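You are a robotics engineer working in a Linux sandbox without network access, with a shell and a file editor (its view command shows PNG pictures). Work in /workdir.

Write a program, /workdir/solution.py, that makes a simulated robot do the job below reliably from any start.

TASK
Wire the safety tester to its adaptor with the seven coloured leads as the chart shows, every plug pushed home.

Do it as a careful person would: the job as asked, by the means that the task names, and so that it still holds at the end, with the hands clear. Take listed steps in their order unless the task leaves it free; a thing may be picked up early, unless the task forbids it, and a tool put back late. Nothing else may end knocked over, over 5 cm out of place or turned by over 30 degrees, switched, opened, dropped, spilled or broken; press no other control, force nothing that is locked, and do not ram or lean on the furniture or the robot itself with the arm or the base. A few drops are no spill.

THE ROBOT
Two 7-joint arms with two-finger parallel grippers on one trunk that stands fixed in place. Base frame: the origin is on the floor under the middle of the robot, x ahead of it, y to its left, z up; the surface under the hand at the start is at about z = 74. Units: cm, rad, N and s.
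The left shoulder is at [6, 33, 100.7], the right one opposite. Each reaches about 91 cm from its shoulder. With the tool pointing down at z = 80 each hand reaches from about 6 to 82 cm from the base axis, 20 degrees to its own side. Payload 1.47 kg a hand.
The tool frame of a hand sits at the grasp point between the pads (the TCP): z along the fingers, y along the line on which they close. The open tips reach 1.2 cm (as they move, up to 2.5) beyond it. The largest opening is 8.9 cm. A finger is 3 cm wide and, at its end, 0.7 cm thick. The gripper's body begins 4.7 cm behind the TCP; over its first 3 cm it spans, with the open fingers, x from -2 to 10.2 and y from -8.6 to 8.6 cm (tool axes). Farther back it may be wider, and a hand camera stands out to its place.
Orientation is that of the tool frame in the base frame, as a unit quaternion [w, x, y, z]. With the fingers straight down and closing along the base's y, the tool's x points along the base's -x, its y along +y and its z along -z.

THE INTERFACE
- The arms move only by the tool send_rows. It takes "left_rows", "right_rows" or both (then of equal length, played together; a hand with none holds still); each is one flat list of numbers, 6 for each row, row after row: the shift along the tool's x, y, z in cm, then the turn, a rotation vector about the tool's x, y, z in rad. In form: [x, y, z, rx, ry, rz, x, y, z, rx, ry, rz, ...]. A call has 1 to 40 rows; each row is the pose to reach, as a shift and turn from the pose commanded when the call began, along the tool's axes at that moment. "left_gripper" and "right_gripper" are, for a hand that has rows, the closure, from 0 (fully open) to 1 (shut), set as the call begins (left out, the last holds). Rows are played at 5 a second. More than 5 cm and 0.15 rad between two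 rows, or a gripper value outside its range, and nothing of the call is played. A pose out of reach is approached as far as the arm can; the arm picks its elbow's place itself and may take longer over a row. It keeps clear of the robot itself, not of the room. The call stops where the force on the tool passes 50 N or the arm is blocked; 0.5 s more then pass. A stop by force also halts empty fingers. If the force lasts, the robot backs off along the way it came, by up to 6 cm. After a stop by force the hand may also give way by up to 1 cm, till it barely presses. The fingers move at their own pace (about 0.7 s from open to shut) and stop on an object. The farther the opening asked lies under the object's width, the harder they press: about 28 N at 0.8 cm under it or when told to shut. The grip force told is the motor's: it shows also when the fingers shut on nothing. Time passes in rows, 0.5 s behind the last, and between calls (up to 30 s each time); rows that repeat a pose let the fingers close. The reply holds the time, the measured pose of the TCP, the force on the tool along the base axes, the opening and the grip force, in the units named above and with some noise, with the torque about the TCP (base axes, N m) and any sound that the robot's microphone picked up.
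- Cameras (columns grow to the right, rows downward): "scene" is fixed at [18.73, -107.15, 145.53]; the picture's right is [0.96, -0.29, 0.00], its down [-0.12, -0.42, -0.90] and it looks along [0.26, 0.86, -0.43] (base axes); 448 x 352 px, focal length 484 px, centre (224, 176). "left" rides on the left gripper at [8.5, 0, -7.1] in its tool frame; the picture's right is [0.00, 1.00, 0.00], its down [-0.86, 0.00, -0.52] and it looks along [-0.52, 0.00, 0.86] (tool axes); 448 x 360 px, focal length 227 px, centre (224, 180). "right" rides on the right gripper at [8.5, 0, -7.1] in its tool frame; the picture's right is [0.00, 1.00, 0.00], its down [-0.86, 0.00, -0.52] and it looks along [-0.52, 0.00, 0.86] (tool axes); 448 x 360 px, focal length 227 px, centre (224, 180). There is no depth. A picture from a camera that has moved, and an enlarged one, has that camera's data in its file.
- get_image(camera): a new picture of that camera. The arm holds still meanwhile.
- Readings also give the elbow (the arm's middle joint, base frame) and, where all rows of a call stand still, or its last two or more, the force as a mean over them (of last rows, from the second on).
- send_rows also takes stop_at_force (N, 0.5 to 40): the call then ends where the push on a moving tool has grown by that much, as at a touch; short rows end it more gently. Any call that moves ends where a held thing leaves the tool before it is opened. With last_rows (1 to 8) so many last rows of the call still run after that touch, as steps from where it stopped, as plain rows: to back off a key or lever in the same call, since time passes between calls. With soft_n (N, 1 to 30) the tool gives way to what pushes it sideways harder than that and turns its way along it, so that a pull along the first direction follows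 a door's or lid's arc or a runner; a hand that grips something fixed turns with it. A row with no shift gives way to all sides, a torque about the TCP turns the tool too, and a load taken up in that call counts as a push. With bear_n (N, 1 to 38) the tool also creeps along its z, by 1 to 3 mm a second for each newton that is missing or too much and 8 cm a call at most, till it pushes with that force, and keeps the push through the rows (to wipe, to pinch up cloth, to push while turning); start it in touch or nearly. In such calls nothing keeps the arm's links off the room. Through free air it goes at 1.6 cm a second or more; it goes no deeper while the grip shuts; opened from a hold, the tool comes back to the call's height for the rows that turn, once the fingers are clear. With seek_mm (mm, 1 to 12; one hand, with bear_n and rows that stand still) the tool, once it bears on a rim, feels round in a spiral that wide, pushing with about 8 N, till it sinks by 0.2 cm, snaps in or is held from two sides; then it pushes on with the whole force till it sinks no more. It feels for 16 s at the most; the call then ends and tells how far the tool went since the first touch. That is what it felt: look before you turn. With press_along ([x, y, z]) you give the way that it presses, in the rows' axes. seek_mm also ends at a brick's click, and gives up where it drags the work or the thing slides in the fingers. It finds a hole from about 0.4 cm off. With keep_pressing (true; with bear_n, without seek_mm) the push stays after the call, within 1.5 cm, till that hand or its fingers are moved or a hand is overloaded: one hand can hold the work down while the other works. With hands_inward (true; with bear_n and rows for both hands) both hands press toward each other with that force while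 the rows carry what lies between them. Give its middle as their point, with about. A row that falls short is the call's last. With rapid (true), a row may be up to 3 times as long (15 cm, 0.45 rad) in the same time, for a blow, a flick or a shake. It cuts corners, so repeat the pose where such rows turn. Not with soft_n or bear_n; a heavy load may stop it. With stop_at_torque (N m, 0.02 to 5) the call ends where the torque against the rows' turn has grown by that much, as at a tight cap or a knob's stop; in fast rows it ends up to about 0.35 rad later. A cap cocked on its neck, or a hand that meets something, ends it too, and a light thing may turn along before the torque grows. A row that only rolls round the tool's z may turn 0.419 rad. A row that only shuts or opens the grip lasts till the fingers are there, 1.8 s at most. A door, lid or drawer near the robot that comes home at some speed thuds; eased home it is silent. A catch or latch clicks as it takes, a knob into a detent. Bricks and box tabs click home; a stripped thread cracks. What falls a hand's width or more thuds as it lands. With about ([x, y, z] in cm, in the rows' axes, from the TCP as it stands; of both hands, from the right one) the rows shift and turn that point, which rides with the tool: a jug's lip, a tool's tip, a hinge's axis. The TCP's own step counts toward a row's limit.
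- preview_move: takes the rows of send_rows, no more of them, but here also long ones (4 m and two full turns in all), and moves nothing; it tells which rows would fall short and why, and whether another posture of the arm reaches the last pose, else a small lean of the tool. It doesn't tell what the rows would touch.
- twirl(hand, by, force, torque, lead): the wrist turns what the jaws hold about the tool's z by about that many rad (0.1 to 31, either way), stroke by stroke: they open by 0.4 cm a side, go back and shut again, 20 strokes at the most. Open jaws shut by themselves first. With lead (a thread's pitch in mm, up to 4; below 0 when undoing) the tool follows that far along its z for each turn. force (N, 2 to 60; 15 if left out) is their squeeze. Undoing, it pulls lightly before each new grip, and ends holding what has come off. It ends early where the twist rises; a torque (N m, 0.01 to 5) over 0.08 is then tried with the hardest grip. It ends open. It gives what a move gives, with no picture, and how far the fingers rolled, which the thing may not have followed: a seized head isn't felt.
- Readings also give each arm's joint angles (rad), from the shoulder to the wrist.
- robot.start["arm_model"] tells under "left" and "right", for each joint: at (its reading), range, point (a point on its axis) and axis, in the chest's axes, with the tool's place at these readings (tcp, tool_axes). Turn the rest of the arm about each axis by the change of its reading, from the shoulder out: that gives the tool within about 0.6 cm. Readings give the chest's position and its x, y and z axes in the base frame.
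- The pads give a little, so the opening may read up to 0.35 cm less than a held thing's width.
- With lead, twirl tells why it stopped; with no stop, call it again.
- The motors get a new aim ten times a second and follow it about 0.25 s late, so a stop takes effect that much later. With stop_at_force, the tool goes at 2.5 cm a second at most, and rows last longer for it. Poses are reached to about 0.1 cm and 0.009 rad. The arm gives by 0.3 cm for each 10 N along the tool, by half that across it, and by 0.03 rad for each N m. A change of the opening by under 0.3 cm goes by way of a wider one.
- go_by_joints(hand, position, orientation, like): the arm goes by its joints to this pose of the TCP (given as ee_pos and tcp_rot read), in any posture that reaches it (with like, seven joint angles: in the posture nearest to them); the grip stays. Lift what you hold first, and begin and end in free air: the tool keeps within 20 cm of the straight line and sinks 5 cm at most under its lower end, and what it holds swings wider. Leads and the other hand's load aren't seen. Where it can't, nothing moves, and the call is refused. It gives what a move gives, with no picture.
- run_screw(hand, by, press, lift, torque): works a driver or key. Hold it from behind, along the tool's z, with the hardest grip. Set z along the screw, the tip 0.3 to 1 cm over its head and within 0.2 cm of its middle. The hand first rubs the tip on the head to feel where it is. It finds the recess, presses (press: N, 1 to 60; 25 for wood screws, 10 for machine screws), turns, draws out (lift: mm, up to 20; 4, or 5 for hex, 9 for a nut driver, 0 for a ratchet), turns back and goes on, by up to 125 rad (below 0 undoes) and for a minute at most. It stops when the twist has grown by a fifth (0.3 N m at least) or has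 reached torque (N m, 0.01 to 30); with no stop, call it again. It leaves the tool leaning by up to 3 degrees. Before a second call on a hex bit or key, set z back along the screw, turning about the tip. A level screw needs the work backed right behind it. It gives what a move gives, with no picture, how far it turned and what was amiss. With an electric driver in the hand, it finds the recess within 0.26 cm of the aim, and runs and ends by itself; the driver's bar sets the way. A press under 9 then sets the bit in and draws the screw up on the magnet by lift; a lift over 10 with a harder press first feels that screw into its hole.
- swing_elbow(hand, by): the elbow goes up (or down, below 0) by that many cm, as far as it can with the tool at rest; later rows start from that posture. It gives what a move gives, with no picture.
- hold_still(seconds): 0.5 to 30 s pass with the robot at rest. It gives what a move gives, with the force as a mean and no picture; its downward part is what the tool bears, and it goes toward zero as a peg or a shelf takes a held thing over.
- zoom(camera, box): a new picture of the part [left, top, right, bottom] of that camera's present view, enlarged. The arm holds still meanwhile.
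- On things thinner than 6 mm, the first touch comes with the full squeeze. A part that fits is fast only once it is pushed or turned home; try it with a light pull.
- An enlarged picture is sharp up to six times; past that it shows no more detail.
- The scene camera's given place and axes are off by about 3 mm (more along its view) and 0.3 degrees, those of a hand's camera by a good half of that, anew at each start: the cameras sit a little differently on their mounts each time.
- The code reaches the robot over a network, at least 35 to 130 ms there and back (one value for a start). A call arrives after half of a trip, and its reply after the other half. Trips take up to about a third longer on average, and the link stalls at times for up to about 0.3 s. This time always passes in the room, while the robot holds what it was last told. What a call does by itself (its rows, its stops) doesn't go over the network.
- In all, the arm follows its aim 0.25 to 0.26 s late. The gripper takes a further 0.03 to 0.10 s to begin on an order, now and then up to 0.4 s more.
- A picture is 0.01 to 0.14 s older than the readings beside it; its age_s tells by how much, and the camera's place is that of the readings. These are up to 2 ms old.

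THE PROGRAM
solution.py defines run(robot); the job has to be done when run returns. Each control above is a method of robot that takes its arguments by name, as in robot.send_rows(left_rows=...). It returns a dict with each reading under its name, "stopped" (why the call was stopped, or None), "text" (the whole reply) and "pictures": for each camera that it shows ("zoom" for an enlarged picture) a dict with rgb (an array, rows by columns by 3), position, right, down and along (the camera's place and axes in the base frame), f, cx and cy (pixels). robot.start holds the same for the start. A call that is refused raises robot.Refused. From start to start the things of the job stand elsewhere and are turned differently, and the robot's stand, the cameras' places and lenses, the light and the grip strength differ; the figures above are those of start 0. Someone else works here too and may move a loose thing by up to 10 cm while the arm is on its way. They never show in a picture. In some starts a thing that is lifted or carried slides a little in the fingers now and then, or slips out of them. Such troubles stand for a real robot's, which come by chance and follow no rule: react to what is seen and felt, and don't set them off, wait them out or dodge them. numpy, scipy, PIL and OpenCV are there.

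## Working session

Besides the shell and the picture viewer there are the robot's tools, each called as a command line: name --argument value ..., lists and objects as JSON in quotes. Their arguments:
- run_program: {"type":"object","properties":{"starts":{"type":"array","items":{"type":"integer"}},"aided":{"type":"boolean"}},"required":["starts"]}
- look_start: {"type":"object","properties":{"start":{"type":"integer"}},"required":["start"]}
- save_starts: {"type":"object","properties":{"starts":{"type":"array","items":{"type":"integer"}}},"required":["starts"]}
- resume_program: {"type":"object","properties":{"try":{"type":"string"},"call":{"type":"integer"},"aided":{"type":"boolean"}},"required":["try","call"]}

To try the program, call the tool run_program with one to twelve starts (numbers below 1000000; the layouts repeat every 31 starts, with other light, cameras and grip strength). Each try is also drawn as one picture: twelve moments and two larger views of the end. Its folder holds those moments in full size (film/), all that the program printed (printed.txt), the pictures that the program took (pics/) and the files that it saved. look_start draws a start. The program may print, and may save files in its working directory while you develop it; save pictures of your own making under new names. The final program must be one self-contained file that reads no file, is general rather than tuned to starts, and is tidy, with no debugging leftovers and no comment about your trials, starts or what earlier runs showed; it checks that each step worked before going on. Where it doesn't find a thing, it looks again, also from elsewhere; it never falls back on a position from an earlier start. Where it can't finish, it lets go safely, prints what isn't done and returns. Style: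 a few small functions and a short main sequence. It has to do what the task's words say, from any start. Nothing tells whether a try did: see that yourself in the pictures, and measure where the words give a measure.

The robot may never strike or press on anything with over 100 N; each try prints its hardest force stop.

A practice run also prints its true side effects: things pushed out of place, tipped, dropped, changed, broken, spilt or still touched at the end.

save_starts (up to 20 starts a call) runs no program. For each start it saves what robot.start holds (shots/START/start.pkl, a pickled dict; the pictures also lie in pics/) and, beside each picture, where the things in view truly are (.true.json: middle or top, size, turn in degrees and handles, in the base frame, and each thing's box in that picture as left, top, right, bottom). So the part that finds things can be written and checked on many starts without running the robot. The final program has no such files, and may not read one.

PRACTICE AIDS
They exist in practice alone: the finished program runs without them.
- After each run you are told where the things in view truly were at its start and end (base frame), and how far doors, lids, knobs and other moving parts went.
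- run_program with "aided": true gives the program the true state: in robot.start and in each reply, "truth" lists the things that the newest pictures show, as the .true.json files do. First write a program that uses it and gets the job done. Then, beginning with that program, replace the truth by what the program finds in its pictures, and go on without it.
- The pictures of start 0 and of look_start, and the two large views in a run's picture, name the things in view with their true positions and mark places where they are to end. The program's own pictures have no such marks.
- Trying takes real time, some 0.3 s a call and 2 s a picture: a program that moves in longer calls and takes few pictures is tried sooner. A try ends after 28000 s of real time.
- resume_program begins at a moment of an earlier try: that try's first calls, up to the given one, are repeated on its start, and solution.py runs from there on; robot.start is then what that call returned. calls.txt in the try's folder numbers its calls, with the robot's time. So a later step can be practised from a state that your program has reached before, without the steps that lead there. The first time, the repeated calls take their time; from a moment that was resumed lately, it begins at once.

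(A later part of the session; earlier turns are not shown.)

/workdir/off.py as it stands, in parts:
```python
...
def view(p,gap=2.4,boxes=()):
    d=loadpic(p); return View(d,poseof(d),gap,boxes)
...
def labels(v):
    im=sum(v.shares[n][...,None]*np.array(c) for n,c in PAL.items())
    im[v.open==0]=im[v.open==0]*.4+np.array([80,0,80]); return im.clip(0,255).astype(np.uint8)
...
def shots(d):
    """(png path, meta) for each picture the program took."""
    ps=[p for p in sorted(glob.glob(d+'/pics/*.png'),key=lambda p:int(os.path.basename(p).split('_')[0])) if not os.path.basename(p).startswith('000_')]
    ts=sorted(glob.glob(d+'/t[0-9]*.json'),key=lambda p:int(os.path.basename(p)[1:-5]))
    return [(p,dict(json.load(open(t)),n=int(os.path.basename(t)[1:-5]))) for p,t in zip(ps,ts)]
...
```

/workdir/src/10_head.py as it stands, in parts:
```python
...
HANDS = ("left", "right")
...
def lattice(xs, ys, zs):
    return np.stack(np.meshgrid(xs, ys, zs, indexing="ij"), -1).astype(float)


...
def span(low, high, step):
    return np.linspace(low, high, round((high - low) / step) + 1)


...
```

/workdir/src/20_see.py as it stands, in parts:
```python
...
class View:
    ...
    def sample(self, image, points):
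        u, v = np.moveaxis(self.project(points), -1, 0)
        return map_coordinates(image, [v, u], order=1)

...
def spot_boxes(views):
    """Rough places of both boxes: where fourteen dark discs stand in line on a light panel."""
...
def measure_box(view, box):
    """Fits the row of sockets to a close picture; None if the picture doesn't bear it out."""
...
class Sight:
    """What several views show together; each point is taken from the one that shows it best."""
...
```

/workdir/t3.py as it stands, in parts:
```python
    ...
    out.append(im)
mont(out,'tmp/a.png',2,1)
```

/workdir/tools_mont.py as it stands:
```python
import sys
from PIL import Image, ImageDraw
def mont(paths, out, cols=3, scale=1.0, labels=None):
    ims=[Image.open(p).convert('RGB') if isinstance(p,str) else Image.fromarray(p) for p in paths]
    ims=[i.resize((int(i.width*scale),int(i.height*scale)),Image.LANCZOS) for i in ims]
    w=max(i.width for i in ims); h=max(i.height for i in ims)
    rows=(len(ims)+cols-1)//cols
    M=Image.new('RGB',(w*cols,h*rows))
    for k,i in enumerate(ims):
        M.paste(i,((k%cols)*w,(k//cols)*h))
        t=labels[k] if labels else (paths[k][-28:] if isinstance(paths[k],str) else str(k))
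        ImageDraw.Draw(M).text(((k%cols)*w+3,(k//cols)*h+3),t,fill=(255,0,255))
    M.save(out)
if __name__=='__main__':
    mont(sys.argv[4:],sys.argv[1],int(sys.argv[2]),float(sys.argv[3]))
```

```bash
cd /workdir; sed -n 1,75p runs/010_start0/log.txt | grep -v " zoom \|loose" | cut -c1-330
```

```text
001 t1.6 r1(0.9) locate_boxes send n5  l [44.14, 15.0, 94.03] y-0.00 F[-0.4, 0.0, 0.3] g2.38 j7 -2.12 | r [44.04, -14.7, 94.07] y0.00 F[0.2, 1.6, 0.4] g2.32 j7 -2.18 
004 t2.8 r3(0.6) locate_boxes>approach send n2  l [48.92, 17.14, 90.03] y0.00 F[1.0, 0.1, 0.1] g2.38 j7 -1.65 
006 t4.2 r4(0.7) locate_boxes>approach send n3  l [49.0, 23.12, 89.94] y0.00 F[-0.6, -0.4, 0.4] g2.38 j7 -1.74 | r [48.74, -6.91, 89.98] y-0.00 F[0.4, 0.2, -0.7] g2.32 j7 -1.54 
008 t7.1 r6(1.2) survey send n7  l [35.51, 25.99, 110.04] y-0.00 F[0.5, 0.6, 0.2] g2.38 j7 -2.50 | r [35.53, -16.0, 110.15] y0.00 F[0.9, 0.9, -0.1] g2.32 j7 -2.39 
   # advance yellow left [54.83 -2.97 74.6 ] 0.31 ready True ['left', 'right'] ['left', 'right'] {}
013 t10.8 r11(1.5) advance>hover>approach send n10  l [53.49, -3.35, 86.78] y0.31 F[-0.5, 1.2, 1.3] g2.38 j7 -2.33 | r [35.56, -33.4, 110.22] y-0.00 F[0.4, -0.4, -0.1] g2.32 j7 -2.70 
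   # close [54.28 -2.77 74.6 ] 0.31 m0.95 covered 0.000 clutter 0.088 False
015 t13.2 r13(1.1) advance>take>close_on send n4  l [52.96, -3.17, 76.91] y0.31 F[-0.2, -0.1, -0.1] g2.38 j7 -2.38 
016 t14.2 r14(1.1) advance>take>close_on send n1  l [52.97, -3.18, 76.94] y0.31 F[-0.5, 1.3, 0.1] g1.19 j7 -2.38 
   # held own 1.00 covered 0.013
018 t15.8 r16(1.6) advance>take send n4  l [50.0, -4.21, 79.85] y0.31 F[-0.4, -0.1, -0.1] g1.19 j7 -2.31 
019 t18.5 r21(4.6) advance>plug_in>carry>approach send n11  l [59.65, 11.41, 80.93] y0.01 F[-0.4, -0.5, -0.4] g1.19 j7 -2.94 | r [35.62, -34.12, 110.21] y-0.00 F[0.9, -0.4, -0.4] g2.32 j7 -2.71 
020 t19.3 r23(1.7) advance>plug_in>trim send n1  l [59.53, 11.6, 80.71] y0.01 F[-0.1, 0.0, -0.4] g1.19 j7 -2.94 
022 t23.2 r29(6.1) advance>plug_in send n3 {'bear_n': 17, 'seek_mm': 7, 'press_along': [-1, 0, 0]} l [61.78, 11.39, 80.88] y0.00 F[-0.7, -0.6, -0.2] g1.19 j7 -2.96 ['the left tool went since the first touch: [1.24, 0.01, 0.04]', 'heard: snap', 'stopped in row 3 (left hand): it sank and bears again, or is held from two sides; the
   # seek yellow left [-0.14 -0.19  0.08 -0.  ] True
023 t24.5 r30(0.8) advance>plug_in>let_go send n4  l [61.74, 11.55, 90.51] y0.00 F[0.6, 0.3, -0.8] g1.99 j7 -2.91 
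024 t27.1 r32(1.6) survey send n9  l [35.65, 26.33, 109.78] y-0.00 F[-0.5, -0.2, 1.3] g2.40 j7 -2.62 | r [35.65, -16.01, 110.33] y0.00 F[0.6, -0.7, -0.1] g2.32 j7 -2.40 
   # advance yellow right [56.3  -8.16 74.6 ] 0.31 ready True ['right', 'left'] ['right', 'left'] {'yellow': 0}
029 t30.2 r35(1.2) advance>hover>approach send n8  r [55.18, -8.56, 87.04] y0.31 F[-0.2, 0.2, 0.5] g2.32 j7 -3.05 
   # close [56.3  -8.12 74.6 ] 0.33 m0.95 covered 0.000 clutter 0.089 False
031 t31.8 r37(0.8) advance>take>close_on send n4  r [54.86, -8.33, 77.19] y0.34 F[-0.4, 0.2, -0.1] g2.32 j7 -3.06 
032 t32.5 r37(0.4) advance>take>close_on>trim send n1  r [55.03, -8.56, 76.95] y0.34 F[0.2, 0.0, 0.0] g2.32 j7 -3.07 
033 t33.5 r38(0.9) advance>take>close_on send n1  r [55.03, -8.57, 76.95] y0.34 F[-0.3, 0.3, 0.0] g1.17 j7 -3.07 
   # held own 1.00 covered 0.001
035 t35.0 r42(3.0) advance>take send n4  r [52.09, -9.36, 80.17] y0.34 F[0.1, 0.5, -0.1] g1.17 j7 -3.01 
036 t37.3 r48(6.1) advance>plug_in>carry>approach send n9  r [59.48, -7.01, 80.98] y0.00 F[-0.9, -1.1, 0.3] g1.17 j7 -2.71 
037 t38.1 r51(2.4) advance>plug_in>trim send n1  r [59.49, -7.13, 80.77] y0.00 F[0.9, 0.6, 0.5] g1.17 j7 -2.72 
039 t42.3 r59(7.5) advance>plug_in send n3 {'bear_n': 17, 'seek_mm': 7, 'press_along': [-1, 0, 0]} r [62.15, -6.97, 80.94] y-0.00 F[-0.8, 0.2, -0.1] g1.17 j7 -2.72 ['the right tool went since the first touch: [1.18, 0.04, 0.06]', 'heard: snap', 'stopped in row 3 (right hand): it sank and bears again, or is held from two sides; t
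   # seek yellow right [ 0.31  0.15  0.14 -0.  ] True
040 t43.7 r60(1.1) advance>plug_in>let_go send n4  r [62.1, -6.93, 90.67] y-0.00 F[-0.4, 0.4, -1.0] g2.01 j7 -2.71 
041 t46.2 r62(1.9) survey send n9  l [35.64, 26.37, 109.78] y-0.00 F[0.0, -0.2, 0.2] g2.40 j7 -2.63 | r [35.63, -16.02, 109.97] y0.00 F[0.5, 0.2, -1.2] g2.41 j7 -2.56 
   # advance white right [56.17 14.46 74.6 ] -0.06 ready True ['right', 'left'] ['right', 'left'] {'yellow': 0}
046 t50.7 r67(2.2) advance>hover>approach send n11  l [35.69, 44.82, 109.7] y0.26 F[0.2, 0.1, -1.0] g2.40 j7 -2.76 | r [55.27, 14.48, 86.73] y-0.06 F[-0.3, -0.4, 0.6] g2.41 j7 -2.25 
   # close [56.48 14.17 74.6 ] -0.04 m0.88 covered 0.000 clutter 0.041 False
048 t52.4 r69(1.2) advance>take>close_on send n4  r [55.31, 14.16, 77.03] y-0.04 F[0.6, 0.3, -0.4] g2.41 j7 -2.26 
049 t53.9 r70(0.9) advance>take>close_on>trim send n1  r [55.11, 14.26, 76.86] y-0.04 F[-0.6, 0.3, -0.3] g2.41 j7 -2.26 
050 t55.3 r71(1.1) advance>take>close_on send n1  r [55.11, 14.25, 76.87] y-0.04 F[0.0, 0.0, 0.4] g1.20 j7 -2.26 
   # held own 0.28 covered 0.021
052 t57.6 r73(1.4) advance>take>let_go send n5  r [55.25, 14.37, 90.85] y-0.04 F[-0.3, 0.2, 0.2] g2.37 j7 -2.27 
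053 t61.1 r76(2.3) survey send n11  l [35.86, 26.38, 109.53] y-0.00 F[-0.1, 0.8, -0.1] g2.40 j7 -2.62 | r [35.57, -15.96, 110.09] y0.00 F[-1.0, 0.1, -0.3] g2.37 j7 -2.57 
   # advance white right [56.14 14.37 74.6 ] -0.04 ready True ['right', 'left'] ['right', 'left'] {'yellow': 0, 'white': 1}
058 t65.5 r81(2.4) advance>hover>approach send n11  l [35.92, 44.57, 109.7] y0.26 F[-0.3, 0.2, 0.3] g2.40 j7 -2.75 | r [54.91, 14.59, 86.47] y-0.04 F[0.1, -1.1, 0.8] g2.37 j7 -2.26 
```

```bash
cd /workdir; grep "#" runs/010_start13/log.txt | grep -v loose | cut -c1-130 | sed 's/np.float..//g'
```

```text
   # advance brown left [55.59  4.93 74.6 ] -0.23 ready True ['left', 'right'] ['left'] {}
   # close [55.42  4.9  74.6 ] -0.23 m0.82 covered 0.042 clutter 0.059 False
   # held own 0.87 covered 0.080
   # advance brown left [55.5   5.11 74.6 ] -0.23 ready True ['left', 'right'] ['left'] {'brown': 1}
   # close [55.45  5.05 74.6 ] -0.22 m0.82 covered 0.041 clutter 0.064 False
   # held own 0.86 covered 0.083
   # advance brown left [55.6  5.2 74.6] -0.23 ready True ['left', 'right'] ['left'] {'brown': 2}
   # draw_out brown ((1.4523424), 'left', ((39.19116438179766), (10.502343730773648), (76.
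   # cable evidence 0.70 clutter 0.029 [39.04 10.24 76.55 -0.53  0.  ]
   # advance brown right [49.09  1.6  74.6 ] -0.47 ready True ['right', 'left'] ['right'] {'brown': 0}
   # close [48.97  1.39 74.6 ] -0.45 m0.86 covered 0.031 clutter 0.051 False
   # held own 0.94 covered 0.073
   # advance brown right [49.01  1.48 74.6 ] -0.47 ready True ['right', 'left'] ['right'] {'brown': 1}
   # close [48.92  1.22 74.6 ] -0.47 m0.85 covered 0.031 clutter 0.052 False
   # held own 0.94 covered 0.042
   # seek brown right [ 0.25  0.14  0.2  -0.  ] True
   # advance brown left [52.29  5.68 74.6 ] 1.73 ready True ['left'] ['left'] {'brown': 0}
   # close [52.08  5.77 74.6 ] 1.69 m0.39 covered 0.088 clutter 0.100 False
   # draw_out brown ((2.344445), 'left', ((54.05687190011115), (-1.1942454060427052), (76.
   # cable evidence 0.97 clutter 0.048 [52.78 -1.43 76.55  1.75  0.  ]
   # advance brown left [42.73 12.93 74.6 ] 0.77 ready True ['left', 'right'] ['left'] {'brown': 0}
   # close [42.63 12.99 74.6 ] 0.73 m0.88 covered 0.024 clutter 0.127 False
   # held own 0.85 covered 0.103
   # advance brown left [42.76 12.89 74.6 ] 0.79 ready True ['left', 'right'] ['left'] {'brown': 1}
   # close [42.76 12.97 74.6 ] 0.75 m0.88 covered 0.026 clutter 0.133 False
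   # held own 0.84 covered 0.108
   # advance brown left [42.93 12.96 74.6 ] 0.79 ready True ['left', 'right'] ['left'] {'brown': 2}
   # draw_out brown ((1.8283764), 'left', ((39.196447229052104), (9.234212022049656), (76.
   # cable evidence 0.94 clutter 0.035 [39.2   9.23 76.55  0.97  0.  ]
   # advance brown left [46.3 13.8 74.6] 0.35 ready True ['left', 'right'] ['left'] {'brown': 0}
   # close [46.33 13.75 74.6 ] 0.35 m0.81 covered 0.043 clutter 0.065 False
   # held own 0.94 covered 0.038
   # seek brown left [ 0.15 -0.09  0.09 -0.01] True
   # advance yellow left [52.01 -7.51 74.6 ] -0.02 ready True ['left', 'right'] ['left', 'right'] {'brown': 0}
   # close [52.   -7.44 74.6 ] -0.04 m0.94 covered 0.000 clutter 0.079 False
   # held own 1.00 covered 0.002
   # seek yellow left [ 0.16 -0.1   0.03  0.01] True
   # advance yellow right [ 53.88 -12.85  74.6 ] -0.04 ready True ['right', 'left'] ['right'] {'brown': 0, 'yellow': 0}
   # close [ 53.72 -12.93  74.6 ] -0.06 m0.95 covered 0.000 clutter 0.077 False
   # held own 1.00 covered 0.002
   # seek yellow right [ 0.    0.1   0.03 -0.  ] True
   # advance white right [63.53  9.22 74.6 ] -0.16 ready True ['right', 'left'] ['right'] {'brown': 0, 'yellow': 0}
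   # close [63.57  9.07 74.6 ] -0.14 m0.87 covered 0.000 clutter 0.039 False
   # held own 0.62 covered 0.007
   # seek white right [ 0.23  0.    0.09 -0.01] True
   # advance white left [64.58 14.31 74.6 ] -0.08 ready True ['left'] ['left', 'right'] {'brown': 0, 'yellow': 0, 'white': 0}
   # close [64.39 14.29 74.6 ] -0.08 m0.90 covered 0.075 clutter 0.172 False
   # draw_out white ((1.576797), 'left', ((59.10679828466054), (14.35131291563357), (76.55
   # cable evidence 0.97 clutter 0.027 [59.1  14.45 76.55  0.1   0.  ]
   # advance white left [56.26 15.22 74.6 ] 0.06 ready True ['left', 'right'] ['left', 'right'] {'brown': 0, 'yellow': 0, 'white':
   # close [56.1  15.23 74.6 ] 0.06 m0.86 covered 0.000 clutter 0.054 False
   # held own 0.07 covered 0.067
   # advance white left [56.18 15.33 74.6 ] 0.08 ready True ['left', 'right'] ['left', 'right'] {'brown': 0, 'yellow': 0, 'white':
   # draw_out white ((2.0836382), 'left', ((48.65168702176599), (12.429255933393291), (76.
   # cable evidence 0.89 clutter 0.033 [48.44 12.64 76.55  0.8   0.  ]
   # advance red left [ 54.89 -17.43  74.6 ] -1.02 ready True ['right'] ['left'] {'brown': 0, 'yellow': 0, 'white': 0}
   # close [ 54.68 -17.6   74.6 ] -1.08 m0.95 covered 0.000 clutter 0.080 False
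   # held own 1.00 covered 0.000
   # advance red left [46.  10.5 74.6] 1.10 ready True ['left', 'right'] ['left'] {'brown': 0, 'yellow': 0, 'white': 0, 'red': 0}
   # close [45.91 10.45 74.6 ] 1.10 m0.79 covered 0.023 clutter 0.099 False
   # held own 1.00 covered 0.001
   # seek red left [ 0.13 -0.01  0.11  0.  ] True
   # advance red right [ 51.53 -21.18  74.6 ] -1.28 ready True ['right'] ['right', 'left'] {'brown': 0, 'yellow': 0, 'white': 0, '
   # close [ 51.28 -21.28  74.6 ] -1.30 m0.95 covered 0.000 clutter 0.074 False
   # held own 1.00 covered 0.000
   # seek red right [-0.   -0.04  0.11  0.  ] True
   # advance green right [72.6 31.8 74.6] 0.35 ready False ['left'] [] {'brown': 0, 'yellow': 0, 'white': 0, 'red': 0}
   # close [72.36 31.68 74.6 ] 0.37 m0.95 covered 0.000 clutter 0.079 False
   # held own 1.00 covered 0.000
   # advance green left [70.65 36.6  74.6 ] 0.41 ready True ['left'] ['left'] {'brown': 0, 'yellow': 0, 'white': 0, 'red': 0, 'gre
   # close [70.5  36.48 74.6 ] 0.43 m0.95 covered 0.000 clutter 0.078 False
   # held own 1.00 covered 0.049
   # seek green left [0.14 0.02 0.14 0.  ] True
   # advance green right [50.75  6.17 74.6 ] -0.41 ready True ['right', 'left'] ['right'] {'brown': 0, 'yellow': 0, 'white': 0, 'r
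   # close [50.76  5.93 74.6 ] -0.41 m0.95 covered 0.000 clutter 0.074 False
   # held own 1.00 covered 0.001
   # seek green right [-0.32 -0.01  0.38  0.  ] False
   # advance green right [ 46.98 -14.32  74.6 ] -0.47 ready True ['right', 'left'] ['right'] {'brown': 0, 'yellow': 0, 'white': 0,
   # close [ 46.91 -14.52  74.6 ] -0.51 m0.94 covered 0.000 clutter 0.063 False
   # held own 1.00 covered 0.000
   # seek green right [ 0.26  0.02  0.17 -0.  ] True
   # advance black right [60.98 28.93 74.6 ] -0.47 ready False ['left'] [] {'brown': 0, 'yellow': 0, 'white': 0, 'red': 0, 'green'
   # close [60.88 28.87 74.6 ] -0.51 m0.86 covered 0.010 clutter 0.026 False
   # held own 0.99 covered 0.003
   # advance black left [62.41 32.74 74.6 ] 0.51 ready True ['left'] ['left'] {'brown': 0, 'yellow': 0, 'white': 0, 'red': 0, 'gre
   # close [62.34 32.7  74.6 ] 0.53 m0.87 covered 0.010 clutter 0.029 False
   # held own 0.99 covered 0.002
   # seek black left [ 0.07 -0.03  0.17  0.01] True
   # advance black right [44.81  2.12 74.6 ] -0.85 ready True ['right', 'left'] ['right'] {'brown': 0, 'yellow': 0, 'white': 0, 'r
   # close [44.73  1.79 74.6 ] -0.87 m0.88 covered 0.005 clutter 0.026 False
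   # held own 0.99 covered 0.003
   # seek black right [0.22 0.02 0.17 0.  ] True
   # advance blue left [ 65.24 -33.75  74.6 ] 0.06 ready False ['right'] [] {'brown': 0, 'yellow': 0, 'white': 0, 'red': 0, 'green
   # close [ 65.08 -33.71  74.6 ] 0.06 m0.93 covered 0.000 clutter 0.109 False
   # held own 0.98 covered 0.010
   # advance blue right [ 62.49 -32.35  74.6 ] -1.04 ready True ['right'] ['right', 'left'] {'brown': 0, 'yellow': 0, 'white': 0, 
   # close [ 62.32 -32.41  74.6 ] -1.08 m0.94 covered 0.000 clutter 0.044 False
   # held own 1.00 covered 0.006
   # seek blue right [-0.05 -0.05  0.09  0.01] True
   # advance blue left [70.89 -3.68 74.6 ] 0.00 ready True [] ['left'] {'brown': 0, 'yellow': 0, 'white': 0, 'red': 0, 'green': 0,
   # draw_out blue ((2.344742), 'right', ((66.59288762608514), (-3.5615251706264273), (76.
   # cable evidence 0.98 clutter 0.041 [66.57 -3.96 76.55 -0.06  0.  ]
   # advance blue left [50.49  4.36 74.6 ] 0.91 ready True ['left', 'right'] ['left'] {'brown': 0, 'yellow': 0, 'white': 0, 'red':
   # moved None
   # advance blue left [50.44  4.34 74.6 ] 0.91 ready True ['left', 'right'] ['left'] {'brown': 0, 'yellow': 0, 'white': 0, 'red':
   # draw_out blue ((2.7599778), 'left', ((45.41772162530701), (-6.712026119339741), (76.5
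   # cable evidence 1.00 clutter 0.068 [45.22 -6.66 76.55  1.33  0.  ]
   # advance blue left [41.84 12.94 74.6 ] 1.12 ready True ['left', 'right'] ['left'] {'brown': 0, 'yellow': 0, 'white': 0, 'red':
   # close [41.7  12.94 74.6 ] 1.12 m0.65 covered 0.006 clutter 0.087 False
   # held own 0.99 covered 0.014
   # seek blue left [0.16 0.02 0.11 0.  ] True
```

View /workdir/runs/010_start13/film.png

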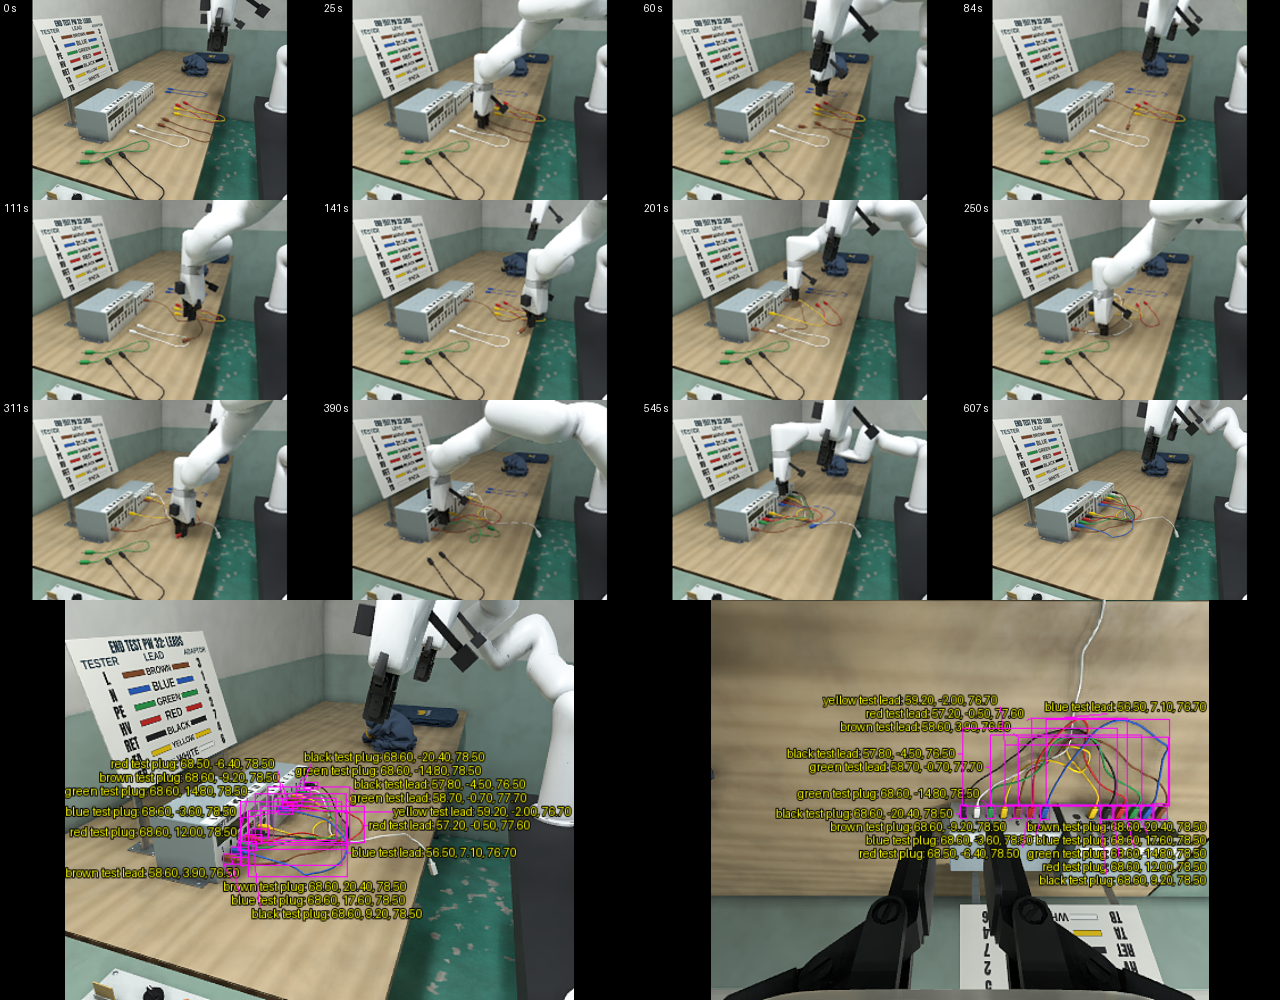

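```bash
cd /workdir; cat > maps.py <<'E'
"""python3 maps.py RUN [first last] : top-down composites of each survey -> tmp/a.png"""
import sys,re
from off import *
from tools_mont import mont
def surveys(d):
    out=[];cur=[]
    for p,m in shots(d):
        if m['why'].endswith('survey') and (not cur or m['n']==cur[-1][1]['n']+1): cur.append((p,m))
        else:
            if cur: out.append(cur)
            cur=[(p,m)] if m['why'].endswith('survey') else []
    return out+([cur] if cur else [])
def getboxes(d):
    sh=[s for s in shots(d) if 'locate_boxes' in s[1]['why']][-4:]
    b=spot_boxes([view(p) for p,_ in sh[:2]]); return {h:measure_box(view(sh[2+i][0]),b[h]) for i,h in enumerate(HANDS)}
def topdown(ss,c,cell=.2):
    vs=[view(p) for p,_ in ss]; g=lattice(span(c[0]+9,c[0]-33,cell) if 0 else np.arange(c[0]+9,c[0]-33,-cell),np.arange(c[1]+42,c[1]-44,-cell),74.6)[:,:,0]
    best=Sight(vs,(0,0),(1,1)).best(g); im=np.zeros(g.shape,np.uint8)
    for i,v in enumerate(vs):
        for k in range(3): im[best==i,k]=v.sample(v.rgb[...,k],g[best==i])
    return im
if __name__=='__main__':
    d='runs/'+sys.argv[1]; b=getboxes(d); c=(b['left'].middle+b['right'].middle)/2; S=surveys(d)
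    log=open(d+'/log.txt').read().split('\n'); lab=[]
    for ss in S:
        i=next(i for i,l in enumerate(log) if l.startswith('%03d '%ss[-1][1]['n']))
        a=next((l for l in log[i:i+4] if '# advance' in l),''); lab.append('%d: %s'%(ss[0][1]['n'],' '.join(a.split()[2:4])))
    a,z=(int(sys.argv[2]),int(sys.argv[3])) if len(sys.argv)>2 else (0,28)
    cell=.2 if z-a>12 else .14
    mont([topdown(ss,c,cell) for ss in S[a:z]],'tmp/a.png',4 if z-a>12 else 3,1,['%d/'%(a+i)+l for i,l in enumerate(lab[a:z])]); print(len(S))
E
python3 maps.py 010_start13 0 28
```

```text
33
```

View /workdir/tmp/a.png

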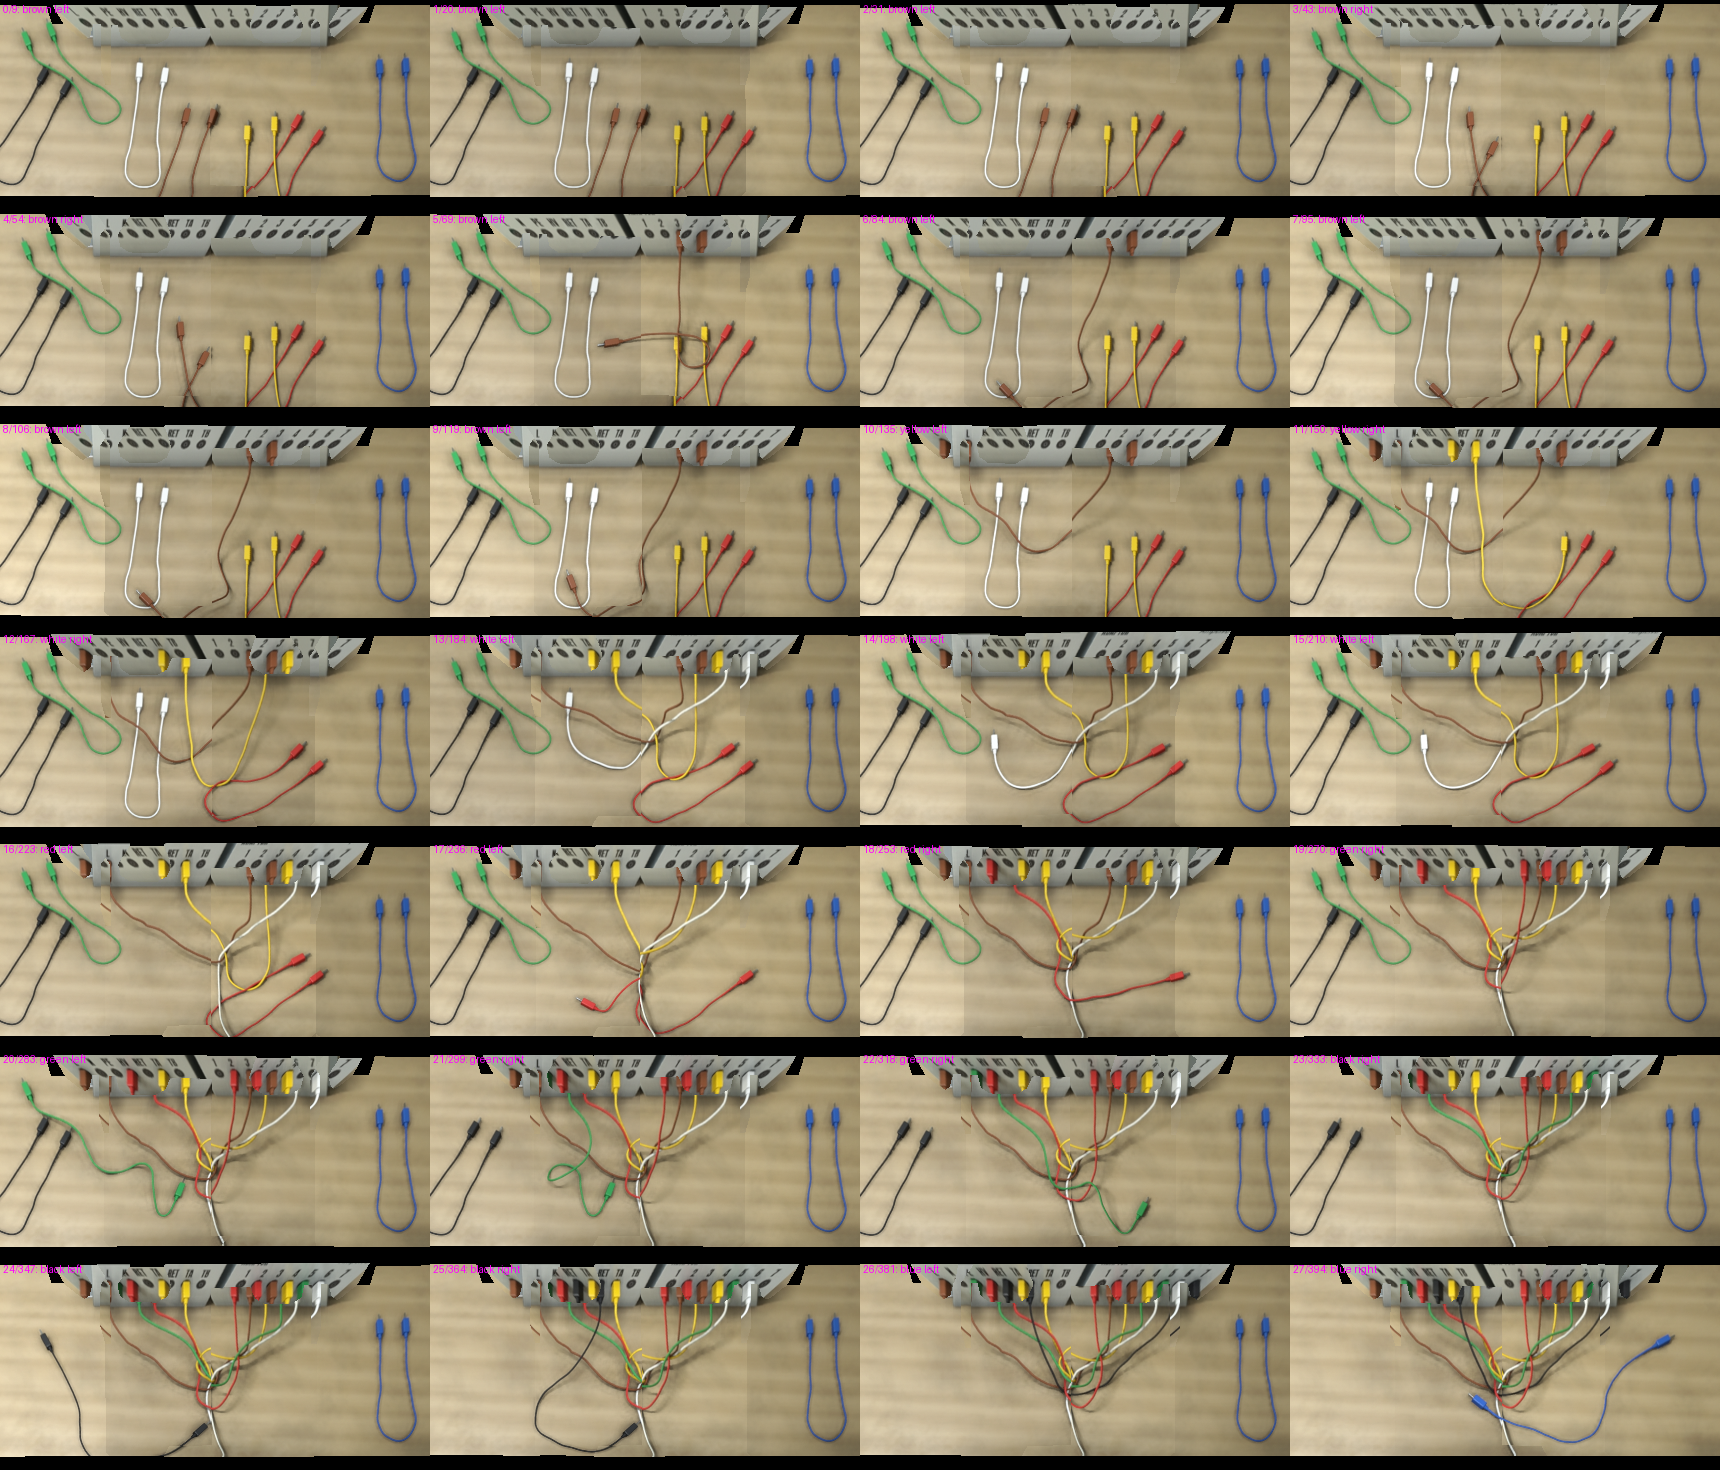

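```bash
cd /workdir; grep -A12 "^213 " runs/010_start13/log.txt | cut -c1-330; grep -B1 -A3 "seek green right .* False" runs/010_start13/log.txt | cut -c1-500;  grep -A6 "draw_out blue" runs/010_start13/log.txt | head -8| cut -c1-400; grep -c . runs/010_start13/log.txt; grep -h "heard" runs/010_*/log.txt | grep -o "heard: [^']*" | sort | uniq -c; cat > pics.py <<'E'
"""python3 pics.py RUN why-suffix|n,n,n [labels] [max]"""
import sys
from off import *
from tools_mont import mont
out=[];lab=[]
for d in sys.argv[1].split(','):
  for p,m in shots('runs/'+d):
    if m['why'].endswith(sys.argv[2]) or str(m['n']) in sys.argv[2].split(','):
        v=view(p,m['gap'] or 2.4); out.append(v.rgb.astype(np.uint8)); lab.append('%d %s'%(m['n'],m['why'][-20:]))
        if len(sys.argv)>3 and sys.argv[3]=='1': out.append(labels(v)); lab.append('')
n=int(sys.argv[4]) if len(sys.argv)>4 else 48; out=out[:n]
cols=3 if len(out)<=6 else 4 if len(out)<=12 else 6 if len(out)<=24 else 8
mont(out,'tmp/a.png',cols,min(1,1700/448/cols),lab)
E
python3 pics.py 010_start13 "take>inspect" 1
```

```text
213 zoom {'camera': 'right', 'box': [218, 45, 418, 205]} survey
   # loose {'blue': [((65.1, -33.8), 0.0, 0.81), ((65.4, -38.9), 0.1, 0.8)], 'green': [((70.7, 36.7), 0.4, 0.88), ((72.6, 31.8), 0.4, 0.84)], 'red': [((51.3, -21.2), -0.9, 0.9), ((54.8, -17.5), -1.1, 0.84)], 'black': [((63.7, 33.4), -0.5, 0.82), ((61.1, 28.8), -0.5, 0.77)], 'white': [((56.2, 15.3), 0.1, 0.66)]}
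   # advance white left [56.18 15.33 74.6 ] 0.08 ready True ['left', 'right'] ['left', 'right'] {'brown': 0, 'yellow': 0, 'white': 2}
   # draw_out white (np.float32(2.0836382), 'left', (np.float64(48.65168702176599), np.float64(12.429255933393291), np.float64(76.55), np.float64(0.8), np.float64(0.0)), 8, 0) 46
214 t272.7 r432(2.4) advance>draw_out>hover>approach send n8  l [48.76, 12.27, 86.56] y0.80 F[0.5, 1.1, -0.7] g2.39 j7 -1.94 
215 zoom {'camera': 'left', 'box': [112, 60, 336, 240]} advance>draw_out>hover>inspect
   # cable evidence 0.89 clutter 0.033 [48.44 12.64 76.55  0.8   0.  ]
216 t274.4 r433(1.1) advance>draw_out>close_on send n4  l [48.55, 12.37, 76.73] y0.80 F[-0.6, 0.2, 0.7] g2.39 j7 -2.04 
217 t275.2 r434(0.8) advance>draw_out>close_on>trim send n1  l [48.42, 12.67, 76.54] y0.80 F[-0.1, -0.9, 1.5] g2.39 j7 -2.04 
218 t276.3 r436(2.1) advance>draw_out>close_on send n1  l [48.41, 12.68, 76.53] y0.80 F[-0.4, -0.5, 0.3] g0.23 j7 -2.04 
219 t280.4 r447(10.1) advance>draw_out send n9 {'stop_at_force': 6} l [42.91, 6.66, 79.7] y0.80 F[0.3, -0.1, 0.5] g0.23 j7 -1.80 
220 t283.1 r456(9.3) advance>draw_out>lay_down>carry>approach send n10  l [38.06, 1.46, 77.24] y0.40 F[2.2, 0.2, -0.4] g0.29 j7 -2.04 | r [40.75, -28.33, 110.09] y-0.00 F[-0.6, 0.2, -0.1] g2.39 j7 -2.88 
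221 t285.1 r465(9.4) advance>draw_out>lay_down>let_go send n5  l [37.96, 1.59, 90.99] y0.40 F[0.1, -0.4, -0.1] g2.32 j7 -1.97 
312 t414.9 r759(17.8) advance>plug_in send n3 {'bear_n': 17, 'seek_mm': 7, 'press_along': [-1, 0, 0]} r [66.79, -14.76, 81.18] y-0.01 F[-0.7, 0.4, -1.0] g1.19 j7 -2.61 ['the right tool went since the first touch: [0.9, -0.1, 0.42]', 'stopped in row 3 (right hand): it sank and bears again, or is held from two sides; the commanded pose is now the measured one']
   # seek green right [-0.32 -0.01  0.38  0.  ] False
313 zoom {'camera': 'right', 'box': [168, 215, 280, 305]} advance>plug_in
314 t416.3 r765(4.7) advance>plug_in send n3  r [63.81, -14.64, 80.89] y-0.01 F[-0.1, -0.2, -0.2] g1.19 j7 -2.56 
315 t419.2 r776(10.8) advance>lay_down>carry>approach send n11  r [45.79, -13.93, 77.16] y-0.40 F[-1.0, 0.0, -0.1] g1.19 j7 -2.03 
   # draw_out blue (np.float32(2.344742), 'right', (np.float64(66.59288762608514), np.float64(-3.5615251706264273), np.float64(76.55), np.float64(-0.05999999999999994), np.float64(0.0)), 4, 0) 1
413 t548.5 r1088(2.4) advance>draw_out>hover>approach send n3  r [66.47, -3.54, 86.68] y-0.06 F[-0.9, 0.3, -0.2] g2.36 j7 -2.17 
414 zoom {'camera': 'right', 'box': [112, 60, 336, 240]} advance>draw_out>hover>inspect
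   # cable evidence 0.98 clutter 0.041 [66.57 -3.96 76.55 -0.06  0.  ]
415 t550.2 r1095(5.2) advance>draw_out>close_on send n4  r [66.4, -3.46, 77.25] y-0.05 F[-1.4, 5.6, 7.6] g2.29 j7 -2.14 
416 t551.0 r1098(3.1) advance>draw_out>close_on>trim send n1  r [66.41, -3.41, 77.05] y-0.05 F[-3.6, 10.0, 12.9] g2.23 j7 -2.14 
417 t551.9 r1101(3.6) advance>draw_out>close_on send n1  r [66.43, -3.65, 76.64] y-0.04 F[-2.9, 9.5, 8.7] g1.32 j7 -2.15 
--
601
     17 heard: snap
```

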